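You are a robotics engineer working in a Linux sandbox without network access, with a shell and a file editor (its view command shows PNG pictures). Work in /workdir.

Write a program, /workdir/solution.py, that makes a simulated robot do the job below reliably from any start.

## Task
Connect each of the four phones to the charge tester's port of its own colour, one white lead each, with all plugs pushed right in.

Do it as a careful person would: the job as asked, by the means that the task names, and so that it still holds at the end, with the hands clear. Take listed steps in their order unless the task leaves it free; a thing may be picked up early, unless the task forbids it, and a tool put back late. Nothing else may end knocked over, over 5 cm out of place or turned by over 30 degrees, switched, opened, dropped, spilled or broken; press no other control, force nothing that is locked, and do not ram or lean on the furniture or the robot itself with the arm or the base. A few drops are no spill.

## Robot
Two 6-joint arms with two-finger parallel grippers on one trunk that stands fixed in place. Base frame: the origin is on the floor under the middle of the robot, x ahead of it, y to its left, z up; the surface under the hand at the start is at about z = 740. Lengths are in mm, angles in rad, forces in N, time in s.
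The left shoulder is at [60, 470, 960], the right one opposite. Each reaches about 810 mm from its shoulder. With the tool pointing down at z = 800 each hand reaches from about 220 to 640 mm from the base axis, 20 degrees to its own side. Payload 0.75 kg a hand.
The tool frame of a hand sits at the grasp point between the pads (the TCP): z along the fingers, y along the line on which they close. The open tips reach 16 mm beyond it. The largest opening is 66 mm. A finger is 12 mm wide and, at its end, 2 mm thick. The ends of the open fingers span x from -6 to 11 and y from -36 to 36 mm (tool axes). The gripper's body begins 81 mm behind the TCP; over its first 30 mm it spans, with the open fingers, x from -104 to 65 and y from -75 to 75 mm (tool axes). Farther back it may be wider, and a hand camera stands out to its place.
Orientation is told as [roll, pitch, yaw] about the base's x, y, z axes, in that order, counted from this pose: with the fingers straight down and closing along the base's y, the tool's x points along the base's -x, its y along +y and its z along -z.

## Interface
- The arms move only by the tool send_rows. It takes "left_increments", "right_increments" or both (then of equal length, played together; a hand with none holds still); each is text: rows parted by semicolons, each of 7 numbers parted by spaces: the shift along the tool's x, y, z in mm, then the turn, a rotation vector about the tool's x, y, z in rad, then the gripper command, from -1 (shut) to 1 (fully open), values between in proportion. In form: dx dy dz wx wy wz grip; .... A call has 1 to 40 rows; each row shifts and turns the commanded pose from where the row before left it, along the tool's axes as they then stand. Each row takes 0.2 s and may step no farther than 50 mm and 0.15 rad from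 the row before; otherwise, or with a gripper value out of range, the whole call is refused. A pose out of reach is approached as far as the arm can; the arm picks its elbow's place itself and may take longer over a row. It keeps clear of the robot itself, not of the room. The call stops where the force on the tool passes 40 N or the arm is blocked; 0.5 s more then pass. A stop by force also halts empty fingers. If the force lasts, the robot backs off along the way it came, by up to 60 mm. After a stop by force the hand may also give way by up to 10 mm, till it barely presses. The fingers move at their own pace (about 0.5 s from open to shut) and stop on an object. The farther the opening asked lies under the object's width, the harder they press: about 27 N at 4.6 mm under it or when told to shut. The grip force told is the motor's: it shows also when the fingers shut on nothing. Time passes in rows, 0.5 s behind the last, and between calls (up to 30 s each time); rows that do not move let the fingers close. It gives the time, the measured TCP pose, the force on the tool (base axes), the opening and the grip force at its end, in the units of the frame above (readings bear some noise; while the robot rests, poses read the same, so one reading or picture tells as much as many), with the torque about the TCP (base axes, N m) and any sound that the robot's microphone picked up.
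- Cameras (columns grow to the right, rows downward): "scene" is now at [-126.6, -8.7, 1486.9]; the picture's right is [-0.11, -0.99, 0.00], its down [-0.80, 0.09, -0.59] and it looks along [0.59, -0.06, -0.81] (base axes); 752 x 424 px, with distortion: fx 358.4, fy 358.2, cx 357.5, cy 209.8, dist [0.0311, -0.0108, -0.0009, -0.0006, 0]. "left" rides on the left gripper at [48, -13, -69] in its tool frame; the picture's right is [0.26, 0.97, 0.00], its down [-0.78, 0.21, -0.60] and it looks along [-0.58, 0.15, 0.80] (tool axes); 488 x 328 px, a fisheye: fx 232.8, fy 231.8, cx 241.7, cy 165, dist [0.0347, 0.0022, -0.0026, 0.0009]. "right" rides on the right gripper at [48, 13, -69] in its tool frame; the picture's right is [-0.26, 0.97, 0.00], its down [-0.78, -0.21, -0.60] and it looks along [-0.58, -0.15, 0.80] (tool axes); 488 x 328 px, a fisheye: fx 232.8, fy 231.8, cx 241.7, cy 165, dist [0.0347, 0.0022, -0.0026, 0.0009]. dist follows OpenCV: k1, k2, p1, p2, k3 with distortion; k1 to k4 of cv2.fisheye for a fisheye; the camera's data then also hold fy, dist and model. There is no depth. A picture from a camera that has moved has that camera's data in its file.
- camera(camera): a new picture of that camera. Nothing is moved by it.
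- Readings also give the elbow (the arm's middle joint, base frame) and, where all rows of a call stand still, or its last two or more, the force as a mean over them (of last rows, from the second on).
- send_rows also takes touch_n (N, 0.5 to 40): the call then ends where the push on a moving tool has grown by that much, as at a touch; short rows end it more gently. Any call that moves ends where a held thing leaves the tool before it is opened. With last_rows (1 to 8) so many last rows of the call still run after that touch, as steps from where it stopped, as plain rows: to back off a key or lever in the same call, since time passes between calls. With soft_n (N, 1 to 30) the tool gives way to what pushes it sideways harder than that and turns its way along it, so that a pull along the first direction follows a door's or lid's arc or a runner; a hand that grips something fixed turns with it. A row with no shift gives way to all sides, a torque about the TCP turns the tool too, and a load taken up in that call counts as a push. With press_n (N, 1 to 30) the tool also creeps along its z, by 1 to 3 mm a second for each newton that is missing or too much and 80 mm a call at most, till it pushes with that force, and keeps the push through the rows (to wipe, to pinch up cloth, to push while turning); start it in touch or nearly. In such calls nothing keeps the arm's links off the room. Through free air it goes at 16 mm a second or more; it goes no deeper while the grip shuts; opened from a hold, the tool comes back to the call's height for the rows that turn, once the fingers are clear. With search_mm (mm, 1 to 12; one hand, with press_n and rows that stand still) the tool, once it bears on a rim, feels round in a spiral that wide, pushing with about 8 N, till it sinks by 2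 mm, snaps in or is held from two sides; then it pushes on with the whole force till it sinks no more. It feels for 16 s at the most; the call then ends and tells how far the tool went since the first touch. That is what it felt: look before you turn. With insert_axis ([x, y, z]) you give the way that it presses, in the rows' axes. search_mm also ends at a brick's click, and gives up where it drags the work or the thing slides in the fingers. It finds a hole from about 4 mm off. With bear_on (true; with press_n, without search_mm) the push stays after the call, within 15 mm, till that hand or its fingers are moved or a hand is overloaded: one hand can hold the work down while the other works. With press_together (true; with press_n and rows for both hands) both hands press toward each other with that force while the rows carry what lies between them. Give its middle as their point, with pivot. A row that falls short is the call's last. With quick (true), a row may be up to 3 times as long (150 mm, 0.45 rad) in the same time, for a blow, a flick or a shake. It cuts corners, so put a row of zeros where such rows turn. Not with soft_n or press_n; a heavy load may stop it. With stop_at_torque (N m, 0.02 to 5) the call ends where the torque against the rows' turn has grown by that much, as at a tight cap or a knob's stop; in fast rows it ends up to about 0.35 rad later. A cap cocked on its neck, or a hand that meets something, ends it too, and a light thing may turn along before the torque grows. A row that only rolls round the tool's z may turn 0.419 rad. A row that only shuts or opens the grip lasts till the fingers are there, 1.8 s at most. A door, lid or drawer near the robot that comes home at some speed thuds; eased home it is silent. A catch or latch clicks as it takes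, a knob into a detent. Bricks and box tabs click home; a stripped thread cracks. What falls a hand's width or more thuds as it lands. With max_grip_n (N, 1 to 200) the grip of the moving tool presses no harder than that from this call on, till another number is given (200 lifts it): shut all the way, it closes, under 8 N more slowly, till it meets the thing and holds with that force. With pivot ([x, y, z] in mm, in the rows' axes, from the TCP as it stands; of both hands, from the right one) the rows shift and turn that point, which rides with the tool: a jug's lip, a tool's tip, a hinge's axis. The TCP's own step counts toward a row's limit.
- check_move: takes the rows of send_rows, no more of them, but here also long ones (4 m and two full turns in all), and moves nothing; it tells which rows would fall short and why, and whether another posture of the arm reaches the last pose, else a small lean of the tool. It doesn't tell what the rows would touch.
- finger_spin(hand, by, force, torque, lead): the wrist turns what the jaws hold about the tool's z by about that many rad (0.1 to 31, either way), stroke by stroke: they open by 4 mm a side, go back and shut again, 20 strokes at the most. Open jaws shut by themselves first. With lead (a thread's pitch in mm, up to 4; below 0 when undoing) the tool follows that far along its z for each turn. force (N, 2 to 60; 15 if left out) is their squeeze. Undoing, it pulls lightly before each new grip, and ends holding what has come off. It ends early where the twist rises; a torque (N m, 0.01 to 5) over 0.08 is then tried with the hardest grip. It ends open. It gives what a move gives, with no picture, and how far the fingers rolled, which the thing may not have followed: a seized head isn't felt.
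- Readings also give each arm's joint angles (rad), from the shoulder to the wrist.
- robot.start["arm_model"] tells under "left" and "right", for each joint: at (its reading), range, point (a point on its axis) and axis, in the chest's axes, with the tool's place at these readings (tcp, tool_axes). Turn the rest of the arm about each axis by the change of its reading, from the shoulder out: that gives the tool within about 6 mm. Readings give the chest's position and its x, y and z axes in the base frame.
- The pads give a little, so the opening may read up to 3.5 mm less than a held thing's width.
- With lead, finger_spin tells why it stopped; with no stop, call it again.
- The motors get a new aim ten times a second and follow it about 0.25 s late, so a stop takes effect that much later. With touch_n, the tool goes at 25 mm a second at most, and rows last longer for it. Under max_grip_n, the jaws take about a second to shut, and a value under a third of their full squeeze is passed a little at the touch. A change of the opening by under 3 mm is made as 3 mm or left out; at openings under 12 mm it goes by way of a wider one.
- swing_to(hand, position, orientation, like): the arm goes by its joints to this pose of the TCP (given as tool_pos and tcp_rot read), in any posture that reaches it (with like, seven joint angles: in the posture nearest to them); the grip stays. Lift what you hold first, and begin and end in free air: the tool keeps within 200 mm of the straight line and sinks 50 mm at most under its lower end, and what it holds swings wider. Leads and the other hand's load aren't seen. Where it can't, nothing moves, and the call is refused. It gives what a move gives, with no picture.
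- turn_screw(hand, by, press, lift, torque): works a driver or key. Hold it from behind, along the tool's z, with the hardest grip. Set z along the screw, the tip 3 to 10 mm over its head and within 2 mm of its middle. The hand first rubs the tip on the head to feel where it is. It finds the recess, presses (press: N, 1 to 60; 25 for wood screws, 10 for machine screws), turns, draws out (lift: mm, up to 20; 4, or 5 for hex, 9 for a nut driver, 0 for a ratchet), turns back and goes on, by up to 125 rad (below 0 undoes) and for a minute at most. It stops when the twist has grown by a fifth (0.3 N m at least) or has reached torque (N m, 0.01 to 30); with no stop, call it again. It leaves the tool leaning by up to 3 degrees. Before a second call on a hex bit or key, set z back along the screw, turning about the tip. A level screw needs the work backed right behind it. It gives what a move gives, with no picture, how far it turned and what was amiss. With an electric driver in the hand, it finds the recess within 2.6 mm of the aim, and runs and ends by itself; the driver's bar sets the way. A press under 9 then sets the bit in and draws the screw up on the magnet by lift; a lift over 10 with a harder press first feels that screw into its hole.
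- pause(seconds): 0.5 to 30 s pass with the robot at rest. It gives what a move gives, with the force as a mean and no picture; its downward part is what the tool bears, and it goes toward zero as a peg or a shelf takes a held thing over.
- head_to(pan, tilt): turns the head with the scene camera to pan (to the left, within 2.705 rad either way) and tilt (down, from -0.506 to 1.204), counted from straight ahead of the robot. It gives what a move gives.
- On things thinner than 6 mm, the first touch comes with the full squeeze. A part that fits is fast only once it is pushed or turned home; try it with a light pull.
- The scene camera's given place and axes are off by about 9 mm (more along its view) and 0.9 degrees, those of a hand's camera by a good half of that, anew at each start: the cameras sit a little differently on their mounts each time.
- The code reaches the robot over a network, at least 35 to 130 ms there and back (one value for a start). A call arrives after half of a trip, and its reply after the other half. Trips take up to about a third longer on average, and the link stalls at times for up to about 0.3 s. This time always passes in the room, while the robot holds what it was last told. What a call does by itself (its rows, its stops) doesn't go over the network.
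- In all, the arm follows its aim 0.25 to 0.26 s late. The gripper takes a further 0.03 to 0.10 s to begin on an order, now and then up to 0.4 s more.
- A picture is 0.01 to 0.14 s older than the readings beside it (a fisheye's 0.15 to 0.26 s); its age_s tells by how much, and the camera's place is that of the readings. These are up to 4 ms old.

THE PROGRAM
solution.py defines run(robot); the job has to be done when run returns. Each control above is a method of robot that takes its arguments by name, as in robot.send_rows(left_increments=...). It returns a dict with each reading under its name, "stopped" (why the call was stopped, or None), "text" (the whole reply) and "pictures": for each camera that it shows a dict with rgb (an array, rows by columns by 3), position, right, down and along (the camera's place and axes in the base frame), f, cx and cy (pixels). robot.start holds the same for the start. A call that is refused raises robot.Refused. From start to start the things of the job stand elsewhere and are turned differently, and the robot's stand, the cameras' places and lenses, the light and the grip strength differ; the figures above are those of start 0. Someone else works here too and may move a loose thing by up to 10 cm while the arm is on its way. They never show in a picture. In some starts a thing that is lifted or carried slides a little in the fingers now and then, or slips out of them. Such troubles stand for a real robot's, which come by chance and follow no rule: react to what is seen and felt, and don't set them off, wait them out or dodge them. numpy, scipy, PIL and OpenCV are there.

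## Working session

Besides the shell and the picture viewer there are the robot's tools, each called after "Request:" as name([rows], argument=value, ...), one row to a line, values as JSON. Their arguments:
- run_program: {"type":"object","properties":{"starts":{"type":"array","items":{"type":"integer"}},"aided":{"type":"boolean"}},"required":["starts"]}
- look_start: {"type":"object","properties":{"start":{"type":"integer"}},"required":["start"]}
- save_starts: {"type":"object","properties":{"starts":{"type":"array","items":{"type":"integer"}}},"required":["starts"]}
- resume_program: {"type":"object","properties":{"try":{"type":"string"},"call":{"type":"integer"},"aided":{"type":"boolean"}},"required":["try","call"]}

Start 0 reads:
t: 0.0
left_tool_pos: [341.1, 95.6, 1034.9]
left_tcp_rot: [0.011, 0.009, -0.002]
left_force: [0.3, 0.2, -0.4]
left_ft_torque: [0.02, 0.03, 0.0]
left_width: 66.0
left_gripper_force: 0.1
left_joint angles: [0.927, 0.4, 0.0, 1.1, 0.002, 1.656, 0.925]
left_elbow: [163.1, 333.0, 1213.0]
right_tool_pos: [400.1, -194.1, 976.0]
right_tcp_rot: [-0.009, 0.009, 0.002]
right_force: [-0.5, 0.3, 0.1]
right_ft_torque: [0.01, 0.03, 0.0]
right_width: 66.0
right_gripper_force: 0.0
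right_joint angles: [0.682, 0.298, 0.0, 1.452, -0.002, 1.405, 0.681]
right_elbow: [173.0, -378.1, 1228.9]
chest position: [-0.1, 0.0, 960.0]
chest axes: [[1.0, 0.0, 0.0], [0.0, 1.0, 0.0], [0.0, 0.0, 1.0]]
head pan, tilt: [-0.108, 0.939]
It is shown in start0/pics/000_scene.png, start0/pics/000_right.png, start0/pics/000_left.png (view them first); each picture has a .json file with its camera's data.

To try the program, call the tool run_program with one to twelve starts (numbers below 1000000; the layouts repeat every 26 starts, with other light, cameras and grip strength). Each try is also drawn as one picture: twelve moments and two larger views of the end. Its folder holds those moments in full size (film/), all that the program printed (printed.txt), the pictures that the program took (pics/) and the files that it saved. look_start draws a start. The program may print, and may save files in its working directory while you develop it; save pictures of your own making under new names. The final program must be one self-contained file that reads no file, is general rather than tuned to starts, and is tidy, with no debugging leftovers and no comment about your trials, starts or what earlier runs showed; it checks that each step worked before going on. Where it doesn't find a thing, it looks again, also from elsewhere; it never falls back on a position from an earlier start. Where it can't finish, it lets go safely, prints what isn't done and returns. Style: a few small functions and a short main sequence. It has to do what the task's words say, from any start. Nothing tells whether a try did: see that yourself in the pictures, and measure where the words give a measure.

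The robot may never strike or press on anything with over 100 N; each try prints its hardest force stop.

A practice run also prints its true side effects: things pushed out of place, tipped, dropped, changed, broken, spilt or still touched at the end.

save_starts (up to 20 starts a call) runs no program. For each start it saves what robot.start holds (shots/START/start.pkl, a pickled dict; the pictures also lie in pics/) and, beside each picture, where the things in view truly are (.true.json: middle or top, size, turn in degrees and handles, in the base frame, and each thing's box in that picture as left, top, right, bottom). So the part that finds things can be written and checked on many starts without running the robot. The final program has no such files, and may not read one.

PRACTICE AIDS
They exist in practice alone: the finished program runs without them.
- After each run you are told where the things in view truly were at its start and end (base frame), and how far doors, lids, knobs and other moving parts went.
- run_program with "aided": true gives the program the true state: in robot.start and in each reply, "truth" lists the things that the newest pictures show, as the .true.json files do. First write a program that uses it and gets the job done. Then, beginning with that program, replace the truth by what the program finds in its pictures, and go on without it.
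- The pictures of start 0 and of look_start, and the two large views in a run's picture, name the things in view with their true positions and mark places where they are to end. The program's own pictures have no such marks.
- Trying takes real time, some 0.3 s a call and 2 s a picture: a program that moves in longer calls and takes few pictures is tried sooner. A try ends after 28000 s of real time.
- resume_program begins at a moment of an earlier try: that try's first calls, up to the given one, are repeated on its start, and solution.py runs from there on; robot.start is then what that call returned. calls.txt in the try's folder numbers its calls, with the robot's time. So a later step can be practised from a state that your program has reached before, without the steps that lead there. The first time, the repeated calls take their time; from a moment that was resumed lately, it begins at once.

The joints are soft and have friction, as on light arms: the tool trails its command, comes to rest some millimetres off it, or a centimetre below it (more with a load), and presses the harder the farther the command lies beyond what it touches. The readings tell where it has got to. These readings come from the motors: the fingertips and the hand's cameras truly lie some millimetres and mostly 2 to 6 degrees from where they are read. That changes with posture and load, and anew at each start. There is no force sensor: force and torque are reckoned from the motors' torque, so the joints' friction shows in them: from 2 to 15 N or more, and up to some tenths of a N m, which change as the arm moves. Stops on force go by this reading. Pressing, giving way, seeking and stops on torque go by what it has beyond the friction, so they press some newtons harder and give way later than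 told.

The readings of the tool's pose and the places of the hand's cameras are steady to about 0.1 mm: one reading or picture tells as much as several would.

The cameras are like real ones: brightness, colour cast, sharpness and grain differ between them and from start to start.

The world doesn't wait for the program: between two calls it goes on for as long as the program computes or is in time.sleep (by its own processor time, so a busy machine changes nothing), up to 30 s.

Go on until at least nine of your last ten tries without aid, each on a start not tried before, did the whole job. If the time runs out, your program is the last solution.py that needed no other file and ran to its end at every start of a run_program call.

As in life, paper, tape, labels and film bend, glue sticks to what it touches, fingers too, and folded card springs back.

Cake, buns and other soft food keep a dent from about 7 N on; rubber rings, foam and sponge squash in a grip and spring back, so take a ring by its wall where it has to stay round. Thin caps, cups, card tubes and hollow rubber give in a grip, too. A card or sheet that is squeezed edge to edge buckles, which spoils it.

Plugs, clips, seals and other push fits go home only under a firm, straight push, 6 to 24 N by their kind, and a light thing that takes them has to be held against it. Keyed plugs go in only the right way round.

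```bash
cd /workdir; ls -laR . | head -50; cat start0/pics/*.json; nproc; free -g; python3 -V; pip list 2>/dev/null
```

```text
.:
total 16
drwxr-xr-x  4 agent agent 4096 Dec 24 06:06 .
drwxr-xr-x 22 root  root  4096 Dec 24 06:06 ..
drwxr-xr-x  2 agent agent 4096 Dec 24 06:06 pics
drwxr-xr-x  3 agent agent 4096 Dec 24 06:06 start0

./pics:
total 8
drwxr-xr-x 2 agent agent 4096 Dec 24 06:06 .
drwxr-xr-x 4 agent agent 4096 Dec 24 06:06 ..

./start0:
total 12
drwxr-xr-x 3 agent agent 4096 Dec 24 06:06 .
drwxr-xr-x 4 agent agent 4096 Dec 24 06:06 ..
drwxr-xr-x 2 agent agent 4096 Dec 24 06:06 pics

./start0/pics:
total 896
drwxr-xr-x 2 agent agent   4096 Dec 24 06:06 .
drwxr-xr-x 3 agent agent   4096 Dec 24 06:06 ..
-rw-r--r-- 1 agent agent    270 Jan  1  1970 000_left.json
-rw-r--r-- 1 agent agent 218209 Jan  1  1970 000_left.png
-rw-r--r-- 1 agent agent    274 Jan  1  1970 000_right.json
-rw-r--r-- 1 agent agent 229274 Jan  1  1970 000_right.png
-rw-r--r-- 1 agent agent    276 Jan  1  1970 000_scene.json
-rw-r--r-- 1 agent agent 446305 Jan  1  1970 000_scene.png
{"position": [293.7, 82.2, 1105.8], "right": [-0.2555, 0.9667, 0.012], "down": [0.7803, 0.1989, 0.5929], "along": [0.5708, 0.1609, -0.8052], "f": 232.8, "cx": 241.7, "cy": 165.0, "fy": 231.8, "dist": [0.0347, 0.0022, -0.0026, 0.0009], "model": "fisheye", "age_s": 0.212}{"position": [352.5, -179.3, 1045.7], "right": [0.2543, 0.967, -0.0101], "down": [0.7808, -0.1992, 0.5922], "along": [0.5706, -0.1585, -0.8057], "f": 232.8, "cx": 241.7, "cy": 165.0, "fy": 231.8, "dist": [0.0347, 0.0022, -0.0026, 0.0009], "model": "fisheye", "age_s": 0.236}{"position": [-126.6, -8.7, 1486.9], "right": [-0.1079, -0.9942, 0.0], "down": [-0.8018, 0.087, -0.5912], "along": [0.5878, -0.0638, -0.8065], "f": 358.4, "cx": 357.5, "cy": 209.8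, "fy": 358.2, "dist": [0.0311, -0.0108, -0.0009, -0.0006, 0], "model": "radial", "age_s": 0.027}2
               total        used        free      shared  buff/cache   available
Mem:               3           0           3           0           0           3
Swap:              0           0           0
Python 3.13.15
```

View /workdir/start0/pics/000_scene.png

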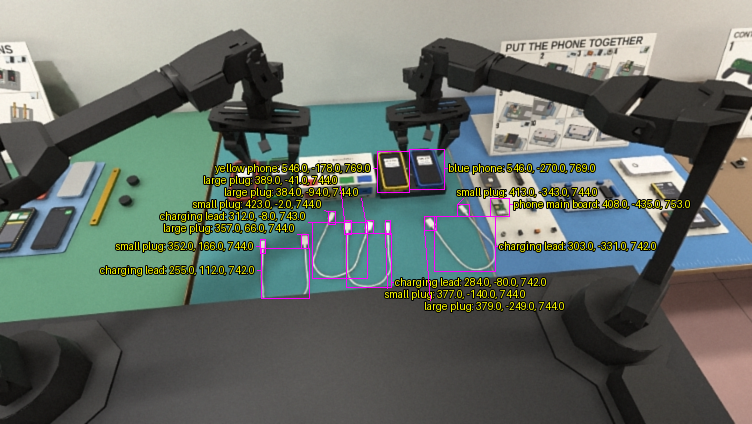

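View /workdir/start0/pics/000_right.png

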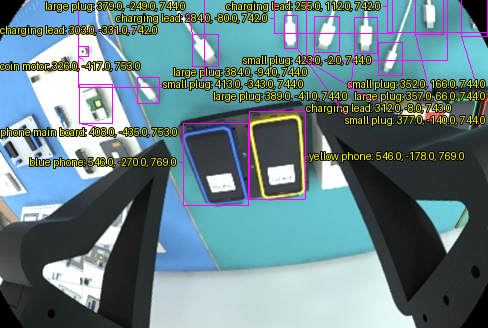

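View /workdir/start0/pics/000_left.png

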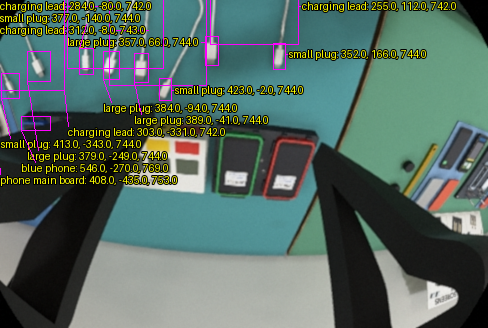

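Request:
save_starts(starts=[0,1,2,3,4,5,6,7,8,9,10,11,12])

```text
shots/0: start.pkl, pics/000_scene.true.json, pics/000_right.true.json, pics/000_left.true.json
shots/1: start.pkl, pics/000_scene.true.json, pics/000_right.true.json, pics/000_left.true.json
shots/2: start.pkl, pics/000_scene.true.json, pics/000_right.true.json, pics/000_left.true.json
shots/3: start.pkl, pics/000_scene.true.json, pics/000_right.true.json, pics/000_left.true.json
shots/4: start.pkl, pics/000_scene.true.json, pics/000_right.true.json, pics/000_left.true.json
shots/5: start.pkl, pics/000_scene.true.json, pics/000_right.true.json, pics/000_left.true.json
shots/6: start.pkl, pics/000_scene.true.json, pics/000_right.true.json, pics/000_left.true.json
shots/7: start.pkl, pics/000_scene.true.json, pics/000_right.true.json, pics/000_left.true.json
shots/8: start.pkl, pics/000_scene.true.json, pics/000_right.true.json, pics/000_left.true.json
shots/9: start.pkl, pics/000_scene.true.json, pics/000_right.true.json, pics/000_left.true.json
shots/10: start.pkl, pics/000_scene.true.json, pics/000_right.true.json, pics/000_left.true.json
shots/11: start.pkl, pics/000_scene.true.json, pics/000_right.true.json, pics/000_left.true.json
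shots/12: start.pkl, pics/000_scene.true.json, pics/000_right.true.json, pics/000_left.true.json
```

Request:
look_start(start=1)

```text
t: 0.0
left_tool_pos: [333.7, 118.9, 1008.7]
left_tcp_rot: [0.008, 0.005, 0.0]
left_force: [0.1, -0.3, -0.4]
left_ft_torque: [0.02, 0.0, 0.02]
left_width: 66.0
left_gripper_force: 0.0
left_joint angles: [0.909, 0.309, 0.0, 1.326, 0.0, 1.517, 0.908]
left_elbow: [150.9, 353.1, 1228.2]
right_tool_pos: [316.6, -158.2, 1048.3]
right_tcp_rot: [-0.009, 0.007, 0.0]
right_force: [-0.4, 0.2, 0.7]
right_ft_torque: [0.01, 0.0, 0.0]
right_width: 66.0
right_gripper_force: 0.0
right_joint angles: [0.881, 0.159, 0.0, 1.407, 0.0, 1.588, 0.88]
right_elbow: [128.0, -388.0, 1247.0]
chest position: [0.1, 0.0, 960.0]
chest axes: [[1.0, -0.0002, 0.0], [0.0002, 1.0, 0.0], [0.0, 0.0, 1.0]]
head pan, tilt: [-0.058, 0.932]
pictures: runs/002_start1/pics/000_scene.png, runs/002_start1/pics/000_right.png, runs/002_start1/pics/000_left.png
```

View /workdir/shots/0/pics/000_scene.png

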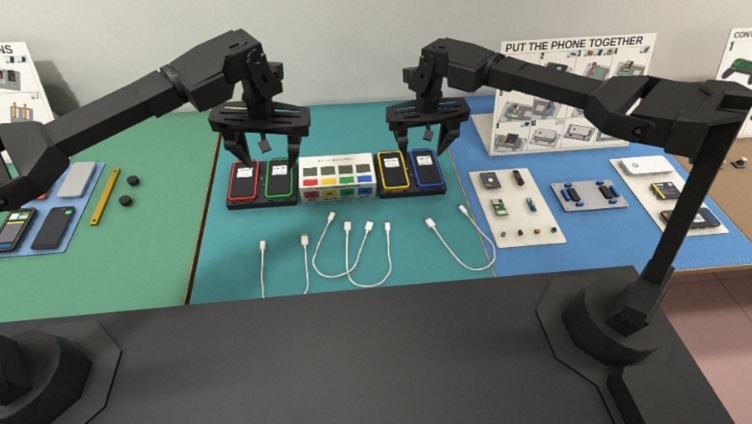

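Request:
save_starts(starts=[13,14,15,16,17,18,19,20,21,22,23,24,25])

```text
shots/13: start.pkl, pics/000_scene.true.json, pics/000_right.true.json, pics/000_left.true.json
shots/14: start.pkl, pics/000_scene.true.json, pics/000_right.true.json, pics/000_left.true.json
shots/15: start.pkl, pics/000_scene.true.json, pics/000_right.true.json, pics/000_left.true.json
shots/16: start.pkl, pics/000_scene.true.json, pics/000_right.true.json, pics/000_left.true.json
shots/17: start.pkl, pics/000_scene.true.json, pics/000_right.true.json, pics/000_left.true.json
shots/18: start.pkl, pics/000_scene.true.json, pics/000_right.true.json, pics/000_left.true.json
shots/19: start.pkl, pics/000_scene.true.json, pics/000_right.true.json, pics/000_left.true.json
shots/20: start.pkl, pics/000_scene.true.json, pics/000_right.true.json, pics/000_left.true.json
shots/21: start.pkl, pics/000_scene.true.json, pics/000_right.true.json, pics/000_left.true.json
shots/22: start.pkl, pics/000_scene.true.json, pics/000_right.true.json, pics/000_left.true.json
shots/23: start.pkl, pics/000_scene.true.json, pics/000_right.true.json, pics/000_left.true.json
shots/24: start.pkl, pics/000_scene.true.json, pics/000_right.true.json, pics/000_left.true.json
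shots/25: start.pkl, pics/000_scene.true.json, pics/000_right.true.json, pics/000_left.true.json
```

```bash
cd /workdir; mkdir -p v; python3 -c "
import cv2,numpy as np
for g in range(2):
    ims=[cv2.imread(f'shots/{i}/pics/000_scene.png') for i in range(1+g*6,7+g*6)]
    print([i.shape for i in ims])
    cv2.imwrite(f'v/m{g}.png',np.vstack([np.hstack(ims[i:i+2]) for i in (0,2,4)]))
im=cv2.imread('shots/0/pics/000_scene.png')
cv2.imwrite('v/z.png',cv2.resize(im[130:310,200:520],None,fx=4,fy=4,interpolation=cv2.INTER_CUBIC))
"
```

```text
[(424, 752, 3), (424, 752, 3), (424, 752, 3), (424, 752, 3), (424, 752, 3), (424, 752, 3)]
[(424, 752, 3), (424, 752, 3), (424, 752, 3), (424, 752, 3), (424, 752, 3), (424, 752, 3)]
```

View /workdir/v/m0.png

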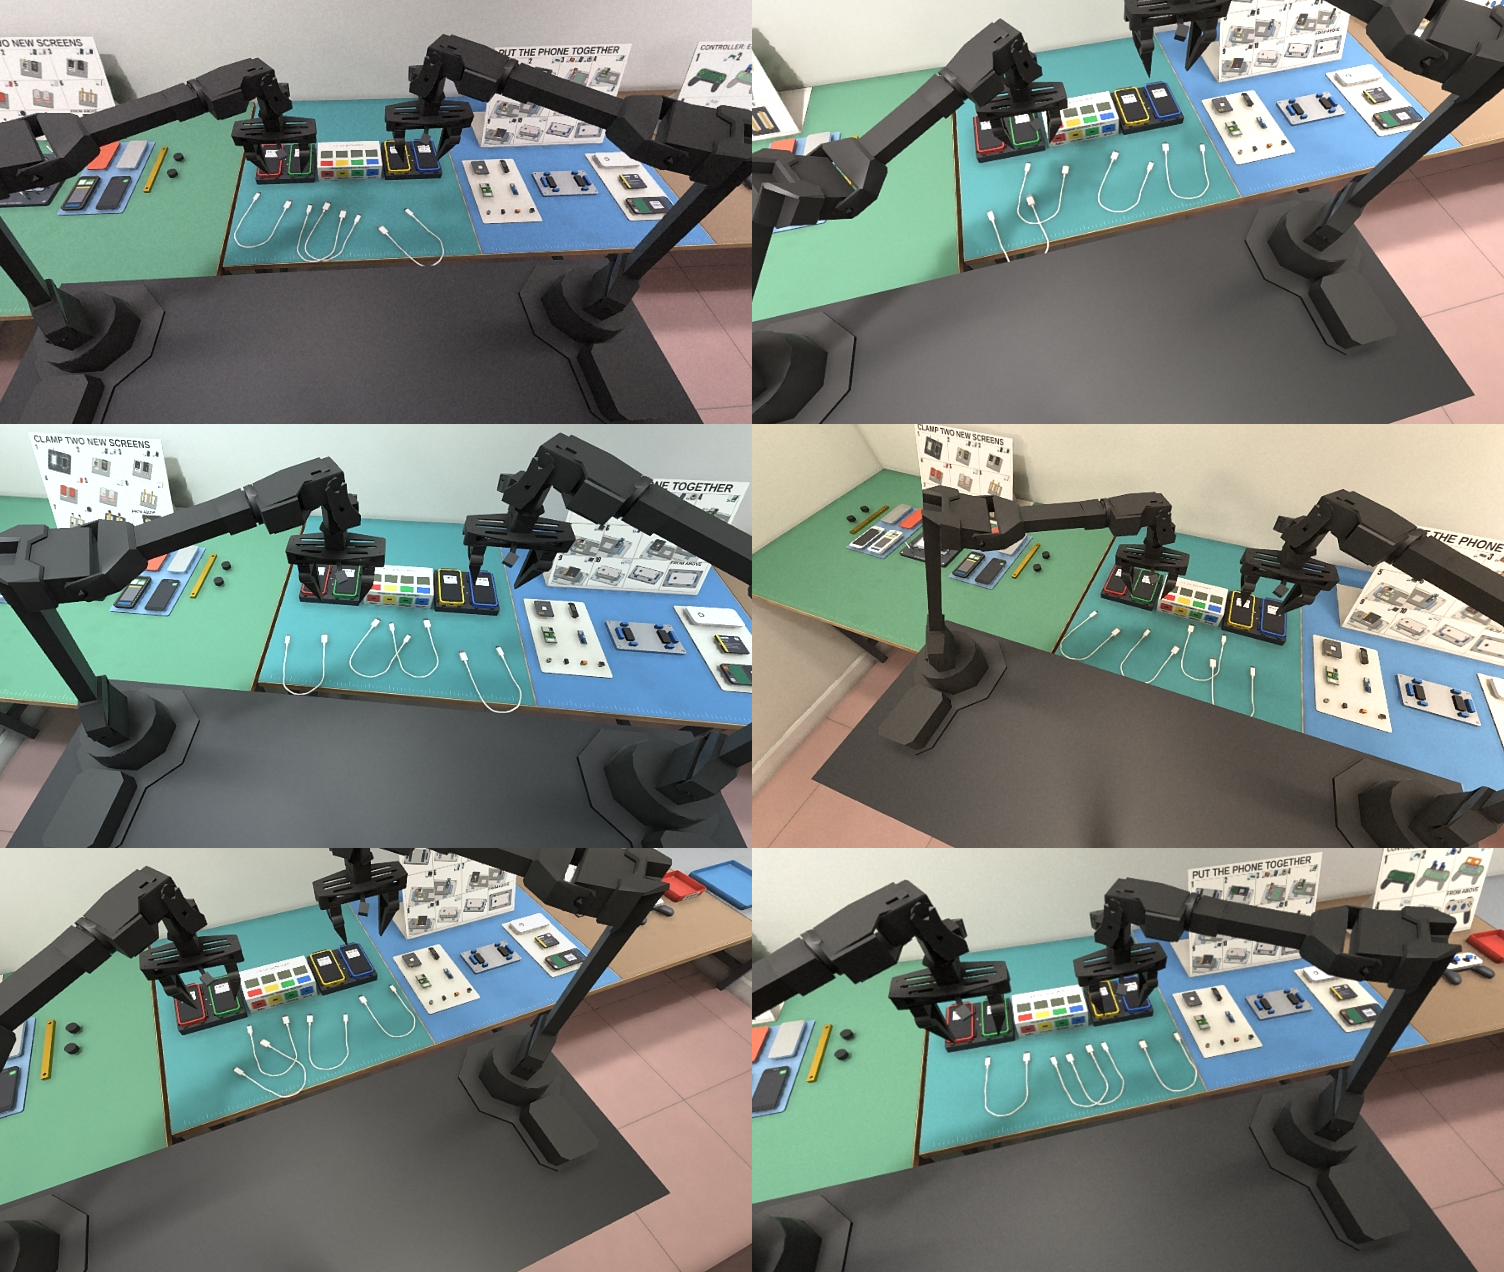

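View /workdir/v/m1.png

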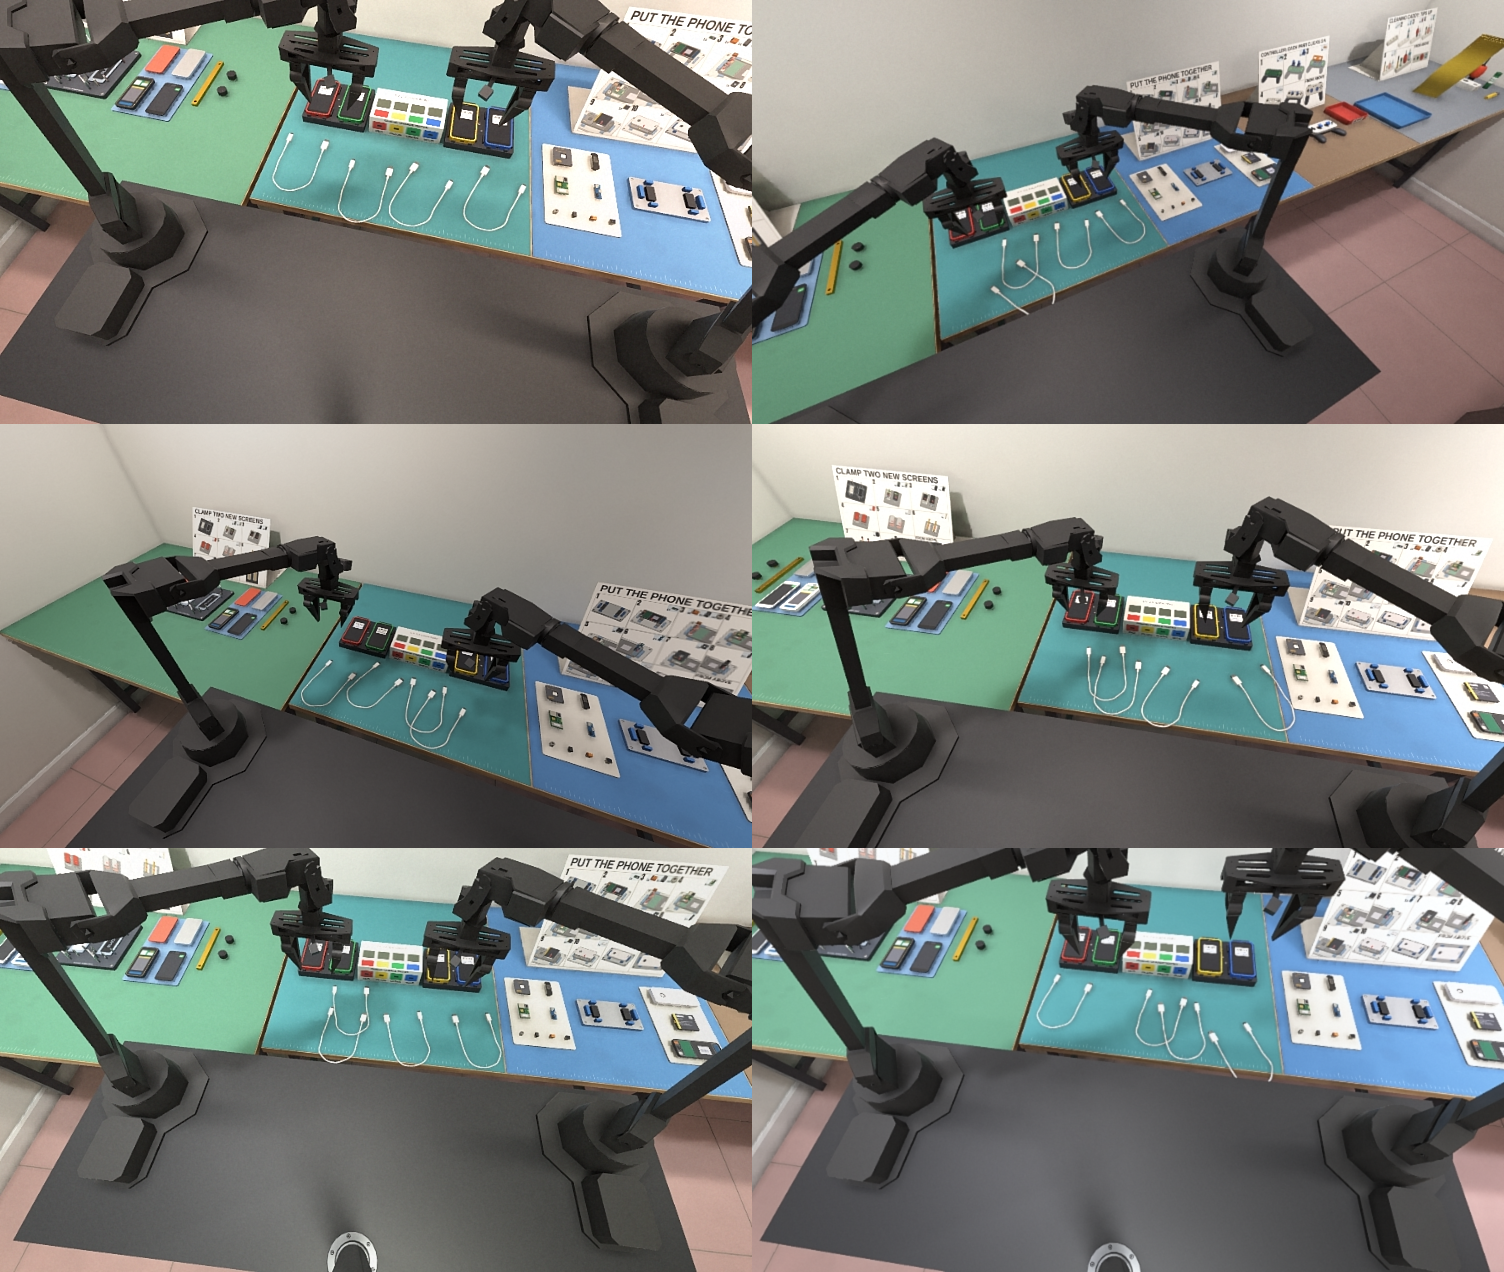

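View /workdir/v/z.png

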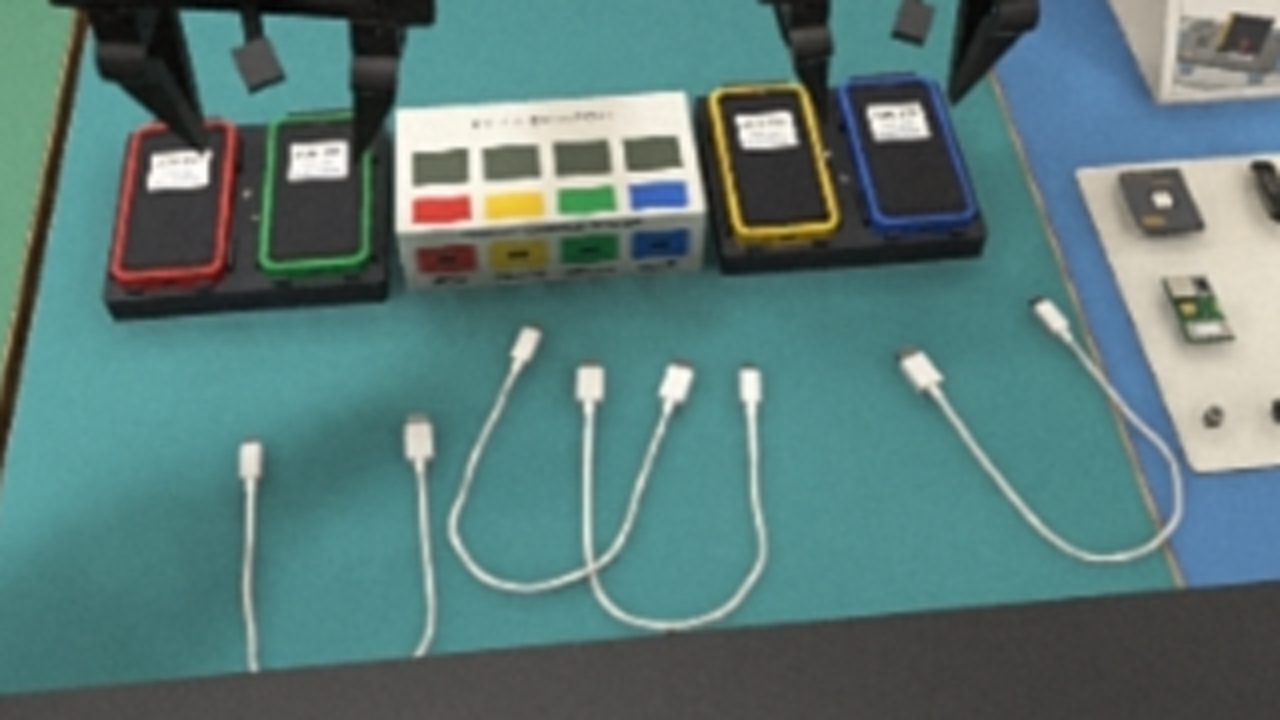

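```bash
cd /workdir; python3 -c "
import json,glob,pickle,numpy as np
for s in range(26):
    T={}
    for c in ('scene','left','right'):
        for t in json.load(open(f'shots/{s}/pics/000_{c}.true.json'))['things']:
            T[(t['name'],tuple(t['centre']))]=t
    d=pickle.load(open(f'shots/{s}/start.pkl','rb'))
    print(s,d['scene']['position'] if 'scene' in d else '',d['pictures']['scene']['f'] if 'pictures' in d else '', d['chest position'])
    print('   ',' '.join(f\"{k[0][:3]}{[int(x) for x in k[1]]}/{int(t['yaw'])}\" for k,t in T.items() if 'phone' in k[0] and 'board' not in k[0] or 'tester' in k[0]))
    print('   ',' '.join(f\"{k[0][:1]}{[int(x) for x in k[1]]}/{int(t['yaw'])}\" for k,t in T.items() if 'plug' in k[0]))
    print('   ',set(k[0] for k in T)-{'small plug','large plug','charging lead','red phone','green phone','blue phone','yellow phone'})
" | cut -c1-260
python3 -c "
import cv2,numpy as np,pickle,json
ims=[]
for i in range(26):
    im=cv2.imread(f'shots/{i}/pics/000_scene.png')
    b=np.array([t['box'] for t in json.load(open(f'shots/{i}/pics/000_scene.true.json'))['things'] if 'box' in t and ('plug' in t['name'] or 'lead' in t['name'])])
    cx=(b[:,0].min()+b[:,2].max())//2; cy=(b[:,1].min()+b[:,3].max())//2-25
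    cy=max(cy,110)
    c=cv2.resize(im[cy-110:cy+110,cx-170:cx+170],None,fx=1.3,fy=1.3)
    cv2.putText(c,str(i),(5,20),0,.7,(0,0,255),2); ims.append(c)
ims=ims[13:]+[ims[0]*0]*3
cv2.imwrite('v/m2.png',np.vstack([np.hstack(ims[i:i+4]) for i in (0,4,8,12)]))
"
```

```text
0  358.4 [-0.1, 0.0, 960.0]
    yel[546, -178, 769]/-90 blu[546, -270, 769]/-90
    s[352, 166, 744]/-88 l[357, 66, 744]/-88 s[423, -2, 744]/-114 l[384, -94, 744]/-113 s[377, -140, 744]/-96 l[389, -41, 744]/-96 s[413, -343, 744]/-69 l[379, -249, 744]/-69
    {'phone main board', 'coin motor'}
1  319.0 [0.1, 0.0, 960.0]
    gre[596, 128, 769]/-90 red[596, 220, 769]/-90 yel[596, -178, 769]/-90 blu[596, -270, 769]/-90
    s[469, 255, 744]/-111 l[435, 162, 744]/-111 s[417, 98, 744]/-102 l[392, 2, 744]/-105 s[375, -39, 744]/-117 l[423, 49, 744]/-115 s[390, -191, 744]/-54 l[333, -109, 744]/-54
    set()
2  350.9 [0.1, 0.1, 960.2]
    gre[596, 28, 769]/-90 red[596, 120, 769]/-90 yel[596, -278, 769]/-90 blu[596, -370, 769]/-90
    s[347, 144, 744]/-79 l[366, 46, 745]/-80 s[472, 40, 744]/-110 l[439, -54, 744]/-110 s[394, -272, 744]/-125 l[452, -190, 744]/-125 s[417, -428, 744]/-106 l[445, -332, 744]/-106
    set()
3  339.1 [0.0, 0.1, 959.9]
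    yel[596, -178, 769]/-90 gre[596, 128, 769]/-90 blu[596, -270, 769]/-90
    s[377, 266, 744]/-83 l[390, 167, 744]/-83 s[447, -14, 744]/-78 l[469, -112, 744]/-78 s[411, -56, 745]/-117 l[458, 32, 744]/-117 s[394, -301, 744]/-75 l[369, -204, 744]/-75
    {'coin motor'}
4  292.0 [-0.1, -0.1, 960.1]
    gre[546, 128, 769]/-90 red[546, 220, 769]/-90 yel[546, -178, 769]/-90 blu[546, -270, 769]/-90
    s[393, 259, 744]/-115 l[352, 168, 744]/-115 s[380, 78, 744]/-109 l[349, -17, 744]/-109 s[435, -146, 744]/-90 l[440, -46, 744]/-92 s[351, -235, 744]/-85 l[342, -127, 745]/-82
    set()
5  326.9 [0.0, 0.0, 960.0]
    gre[596, 78, 769]/-90 red[596, 170, 769]/-90 yel[596, -228, 769]/-90 blu[596, -320, 769]/-90
    s[353, 90, 744]/-54 l[413, 10, 744]/-54 s[471, 38, 744]/-93 l[467, -62, 744]/-93 s[414, -219, 744]/-109 l[447, -125, 744]/-109 s[467, -390, 744]/-85 l[460, -290, 744]/-85
    set()
6  346.6 [0.1, 0.0, 960.1]
    yel[596, -178, 769]/-90 blu[596, -270, 769]/-90
    s[463, 159, 744]/-96 l[453, 60, 744]/-96 s[425, -9, 744]/-81 l[442, -107, 744]/-80 s[440, -149, 744]/-80 l[424, -51, 744]/-80 s[427, -351, 744]/-87 l[422, -251, 744]/-87
    {'grilled earpiece', 'coin motor'}
7  352.9 [0.0, 0.1, 960.0]
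    yel[596, -128, 769]/-90 gre[596, 178, 769]/-90 blu[596, -220, 769]/-90
    s[452, 327, 744]/-92 l[449, 227, 744]/-92 s[404, 141, 744]/-93 l[401, 41, 744]/-93 s[397, -112, 744]/-110 l[431, -18, 744]/-110 s[426, -291, 744]/-111 l[462, -198, 744]/-111
    {'coin motor'}
8  283.8 [0.0, 0.0, 960.0]
    gre[596, 78, 769]/-90 yel[596, -228, 769]/-90 red[596, 170, 769]/-90 blu[596, -320, 769]/-90
    s[323, 114, 744]/-59 l[377, 30, 745]/-59 s[472, 61, 744]/-104 l[449, -36, 744]/-104 s[438, -207, 744]/-106 l[467, -112, 744]/-106 s[472, -360, 744]/-81 l[458, -262, 744]/-81
    set()
9  280.6 [0.2, -0.1, 959.9]
    red[596, 320, 769]/-90 yel[596, -78, 769]/-90 gre[596, 228, 769]/-90 blu[596, -170, 769]/-90
    s[432, 362, 744]/-106 l[406, 266, 744]/-106 s[479, 205, 744]/-116 l[436, 115, 744]/-116 s[454, -29, 744]/-88 l[452, 71, 744]/-88 s[394, -88, 744]/-108 l[426, 7, 744]/-108
    set()
10  321.5 [0.2, 0.2, 959.8]
    gre[596, 128, 769]/-90 red[596, 220, 769]/-90 yel[596, -178, 769]/-90 blu[596, -270, 769]/-90
    s[437, 161, 744]/-78 l[458, 64, 744]/-78 s[412, 115, 744]/-94 l[410, 12, 744]/-89 s[374, -146, 744]/-119 l[404, -64, 744]/-117 s[457, -345, 744]/-58 l[405, -260, 744]/-58
    set()
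11  299.6 [0.1, 0.1, 960.2]
    gre[596, 128, 769]/-90 red[596, 220, 769]/-90 yel[596, -178, 769]/-90
    s[390, 138, 744]/-97 l[379, 38, 744]/-97 s[474, 139, 744]/-87 l[481, 39, 744]/-87 s[408, -128, 744]/-76 l[385, -31, 744]/-76 s[425, -331, 744]/-79 l[407, -233, 744]/-79
    {'coin motor'}
12  315.3 [-0.1, 0.0, 960.1]
    yel[596, -178, 769]/-90 gre[596, 128, 769]/-90
    s[475, 260, 744]/-104 l[453, 162, 744]/-104 s[456, -14, 744]/-102 l[436, -112, 744]/-102 s[424, -150, 744]/-80 l[408, -51, 744]/-80 s[374, -284, 744]/-64 l[331, -194, 744]/-64
    {'coin motor'}
13  283.4 [0.0, 0.1, 959.8]
    gre[596, 178, 769]/-90 red[596, 270, 769]/-90 yel[596, -128, 769]/-90 blu[596, -220, 769]/-90
    s[387, 189, 744]/-88 l[392, 89, 744]/-88 s[444, 141, 744]/-90 l[445, 41, 744]/-90 s[406, -97, 744]/-96 l[418, 3, 744]/-96 s[436, -264, 744]/-66 l[396, -172, 744]/-66
    set()
14  318.6 [0.1, 0.0, 960.0]
    gre[596, 128, 769]/-90 red[596, 220, 769]/-90 yel[596, -178, 769]/-90
    s[461, 156, 744]/-96 l[452, 56, 744]/-96 s[449, -13, 744]/-75 l[479, -108, 744]/-72 s[450, -154, 744]/-101 l[475, -56, 744]/-102 s[415, -336, 744]/-112 l[453, -244, 744]/-112
    {'coin motor'}
15  356.1 [0.0, -0.2, 959.9]
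    gre[596, 128, 769]/-90 yel[596, -178, 769]/-90 red[596, 220, 769]/-90
    s[367, 146, 744]/-101 l[349, 48, 745]/-102 s[446, 114, 744]/-103 l[426, 16, 744]/-103 s[411, -123, 744]/-95 l[421, -24, 744]/-95 s[477, -293, 744]/-74 l[450, -197, 744]/-74
    {'coin motor'}
16  328.3 [-0.0, -0.1, 959.9]
    
    s[406, 303, 744]/-62 l[454, 215, 744]/-62 s[374, 132, 744]/-68 l[413, 39, 744]/-68 s[438, -126, 744]/-87 l[434, -26, 744]/-87 s[397, -271, 744]/-76 l[374, -174, 744]/-76
    {'coin motor'}
17  281.2 [0.1, -0.1, 959.9]
    yel[596, -178, 769]/-90 gre[596, 128, 769]/-90
    s[487, 257, 744]/-100 l[470, 159, 744]/-100 s[416, 11, 744]/-84 l[427, -88, 744]/-84 s[479, -135, 744]/-92 l[482, -35, 744]/-91 s[409, -283, 744]/-89 l[409, -183, 744]/-89
    {'grilled earpiece', 'coin motor'}
18  311.7 [-0.0, 0.0, 959.9]
    gre[596, 228, 769]/-90 red[596, 320, 769]/-90 yel[596, -78, 769]/-90 blu[596, -170, 769]/-90
    s[475, 357, 744]/-109 l[444, 262, 744]/-109 s[484, 186, 744]/-123 l[431, 102, 744]/-123 s[471, -85, 744]/-89 l[471, 15, 744]/-89 s[426, -257, 744]/-112 l[464, -165, 744]/-112
    set()
19  311.3 [-0.0, 0.1, 960.0]
    gre[596, 178, 769]/-90 red[596, 270, 769]/-90 yel[596, -128, 769]/-90
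    s[439, 305, 744]/-84 l[451, 206, 744]/-84 s[405, 35, 744]/-111 l[370, -58, 744]/-111 s[477, -131, 744]/-80 l[460, -32, 744]/-80 s[457, -299, 744]/-72 l[427, -204, 744]/-72
    set()
20  266.6 [0.1, 0.1, 960.0]
    gre[596, 178, 769]/-90 red[596, 270, 769]/-90 yel[596, -128, 769]/-90
    s[385, 216, 744]/-77 l[410, 119, 744]/-77 s[471, 166, 744]/-104 l[445, 68, 744]/-99 s[479, -70, 744]/-85 l[472, 29, 744]/-85 s[373, -180, 744]/-96 l[384, -81, 744]/-96
    {'coin motor'}
21  293.4 [0.1, 0.1, 960.0]
    yel[546, -128, 769]/-90 gre[546, 178, 769]/-90 red[546, 270, 769]/-90 blu[546, -220, 769]/-90
    s[397, 208, 744]/-128 l[337, 128, 744]/-128 s[391, 47, 744]/-98 l[378, -52, 744]/-98 s[350, -92, 744]/-87 l[346, 8, 744]/-86 s[390, -264, 744]/-98 l[405, -165, 744]/-98
    set()
22  287.2 [-0.0, 0.1, 959.9]
    gre[596, 28, 769]/-90 red[596, 120, 769]/-90 blu[596, -370, 769]/-90 yel[596, -278, 769]/-90
    s[339, 133, 744]/-73 l[369, 38, 745]/-74 s[459, -22, 744]/-113 l[421, -115, 744]/-112 s[429, -164, 744]/-88 l[419, -61, 744]/-94 s[425, -451, 744]/-119 l[474, -364, 744]/-119
    set()
23  273.5 [0.2, -0.0, 960.1]
    gre[546, 178, 769]/-90 red[546, 270, 769]/-90 yel[546, -128, 769]/-90 blu[546, -220, 769]/-90
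    s[391, 329, 744]/-98 l[378, 230, 744]/-98 s[403, 180, 744]/-88 l[407, 80, 744]/-88 s[334, -124, 744]/-124 l[391, -42, 744]/-124 s[352, -288, 744]/-123 l[408, -205, 744]/-123
    set()
24  284.5 [-0.1, 0.1, 960.1]
    gre[546, 78, 769]/-90 red[546, 170, 769]/-90 yel[546, -228, 769]/-90 blu[546, -320, 769]/-90
    s[372, 225, 744]/-100 l[356, 126, 744]/-100 s[333, 48, 744]/-55 l[392, -33, 744]/-55 s[419, -211, 744]/-82 l[406, -112, 744]/-82 s[447, -406, 744]/-59 l[397, -319, 744]/-59
    set()
25  319.6 [-0.2, -0.2, 959.9]
    yel[596, -178, 769]/-90 gre[596, 128, 769]/-90 blu[596, -270, 769]/-90
    s[363, 240, 744]/-83 l[375, 141, 745]/-85 s[466, 112, 744]/-117 l[422, 23, 744]/-117 s[402, -168, 744]/-101 l[422, -71, 744]/-101 s[371, -207, 744]/-108 l[404, -112, 744]/-108
    {'coin motor'}
```

View /workdir/v/m2.png

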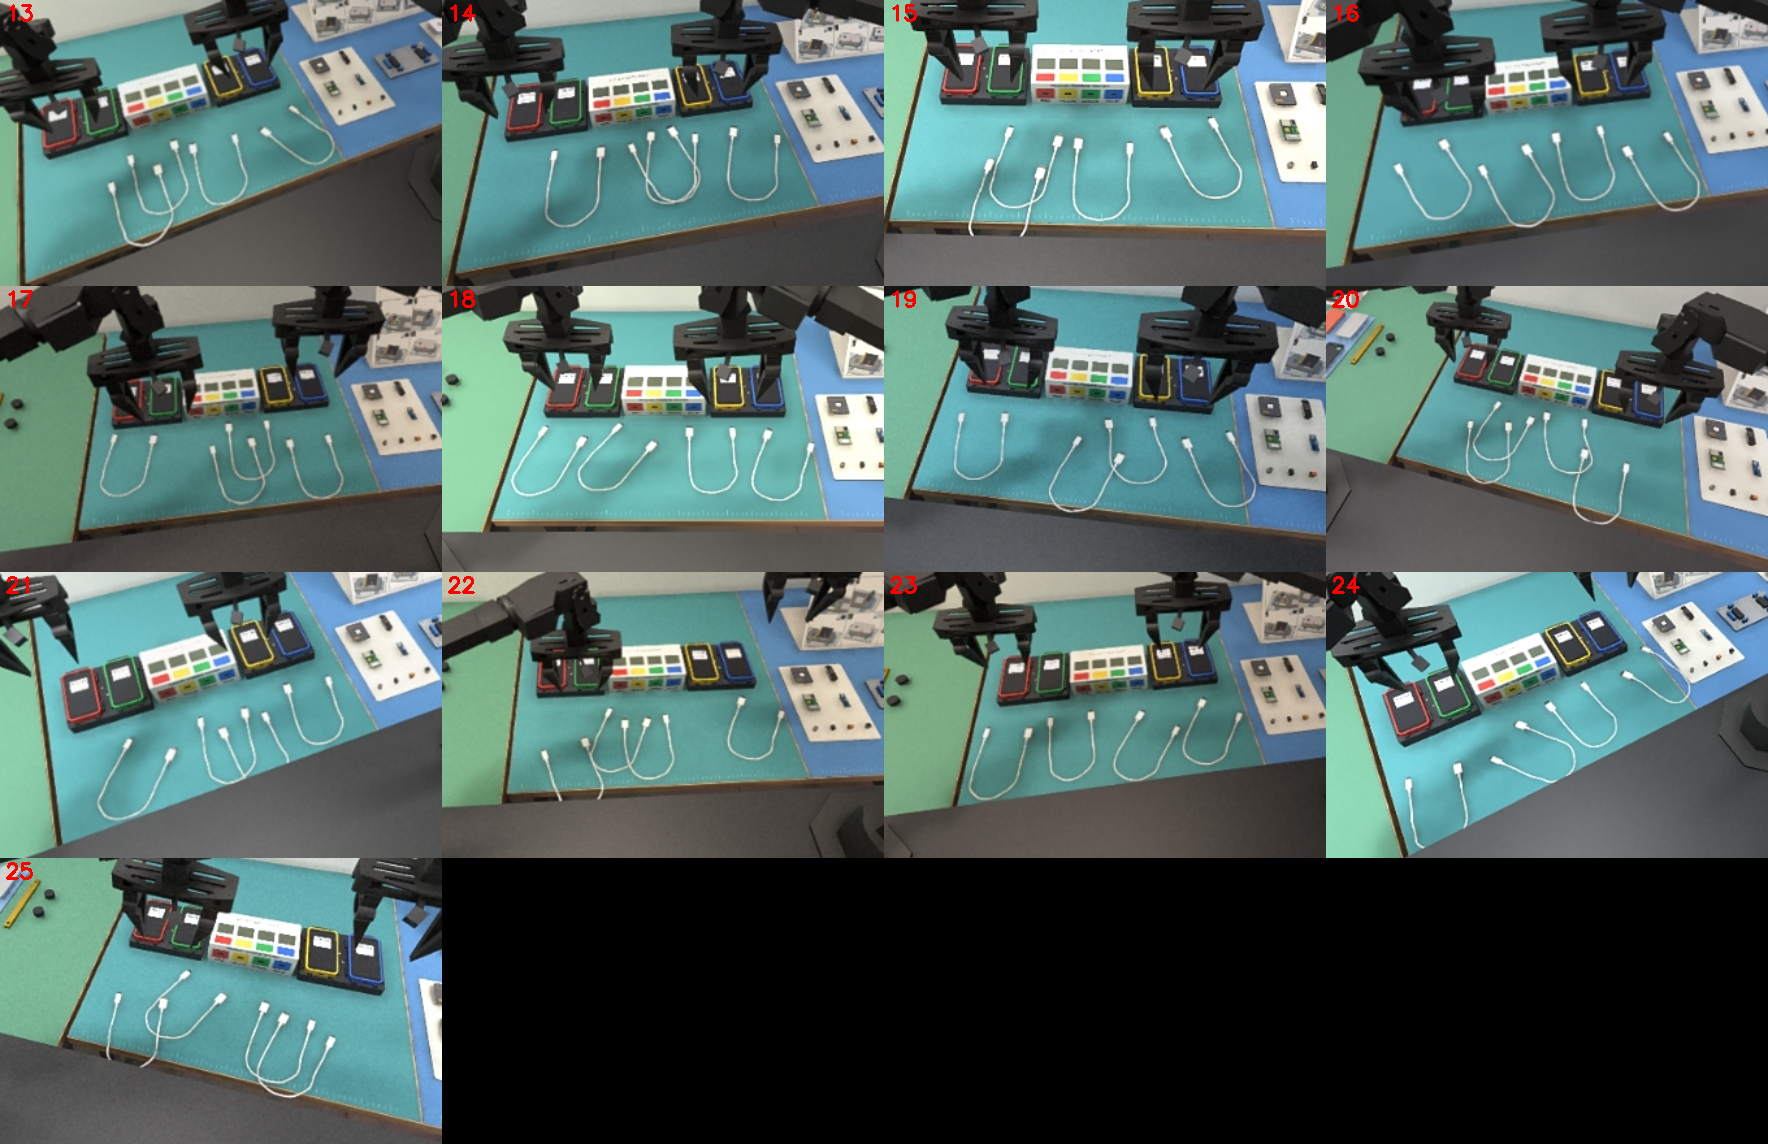

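```bash
cd /workdir; cat > lib0.py <<'E'
import numpy as np, pickle, cv2, os
from scipy.spatial.transform import Rotation as Rot
np.set_printoptions(precision=2, suppress=True, linewidth=170)
R0 = np.diag([-1., 1., -1.])
def rpy(r): return Rot.from_euler('xyz', r).as_matrix() @ R0
def pose(rep, h): return np.array(rep[h+'_tool_pos']), rpy(rep[h+'_tcp_rot'])
def aim(yaw, tilt): return Rot.from_euler('yz', [-tilt, yaw], degrees=True).as_matrix() @ R0
class Arm:
    def __init__(s, robot, h):
        s.robot, s.h = robot, h
        s.rep = robot.start
        s.p, s.R = pose(robot.start, h); s.g = 1.0
    def rows(s, p, R, g, step=30, turn=0.1):
        w = Rot.from_matrix(s.R.T @ R).as_rotvec(); d = np.array(p) - s.p
        n = int(max(1, np.ceil(np.linalg.norm(d)/step), np.ceil(np.linalg.norm(w)/turn)))
        out = []; Rc = s.R
        for i in range(n):
            out.append([*(Rc.T @ d / n), *(w/n), g]); Rc = Rc @ Rot.from_rotvec(w/n).as_matrix()
        return out
    def go(s, p, R=None, g=None, step=30, turn=0.1, hold=0, quiet=False, **kw):
        R = s.R if R is None else R; g = s.g if g is None else g
        rows = s.rows(p, R, g, step, turn) + [[0]*6+[g]]*hold
        txt = ';'.join(' '.join('%.5f' % v for v in r) for r in rows)
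        s.rep = s.robot.send_rows(**{s.h+'_increments': txt}, **kw)
        s.p, s.R, s.g = np.array(p, float), R, g
        if not quiet: s.show()
        return s.rep
    def show(s):
        p, R = pose(s.rep, s.h)
        print(s.h, 't', s.rep['t'], 'cmd', s.p, 'err', p-s.p, 'rot', np.degrees(Rot.from_matrix(R @ s.R.T).as_rotvec()), 'F', s.rep[s.h+'_force'], 'w', s.rep[s.h+'_width'], s.rep['stopped'])
E
cat > solution.py <<'E'
import os,sys
print(os.getcwd(), os.path.exists('/workdir/lib0.py'))
E
cat lib0.py >> solution.py; cat >> solution.py <<'E'
def run(robot):
    log=[]
    L, R = Arm(robot,'left'), Arm(robot,'right')
    r=L.go([380,220,900], aim(0,30)); print(r['text']); print(r.keys(), r['pictures'].keys())
    R.go([380,-270,900], aim(0,30))
    r=robot.camera(camera='scene'); log.append(r); print(r['text'])
    log.append(robot.camera(camera='left'))
    for p in ([400,-25,840],[440,-46,800],[455,-46,785],[440,-178,800],[460,-178,790]):
        R.go(p, aim(0,30), hold=2)
        log.append(robot.camera(camera='right'))
    R.go([400,-178,830], aim(0,30), hold=2)
    for p in ([355,-249,830],[355,-249,780]):
        R.go(p, aim(21,30), hold=2)
        log.append(robot.camera(camera='right'))
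    R.go([380,-270,900], aim(0,30))
    pickle.dump(log,open('log.pkl','wb'))
E
```

```text
(no output)
```

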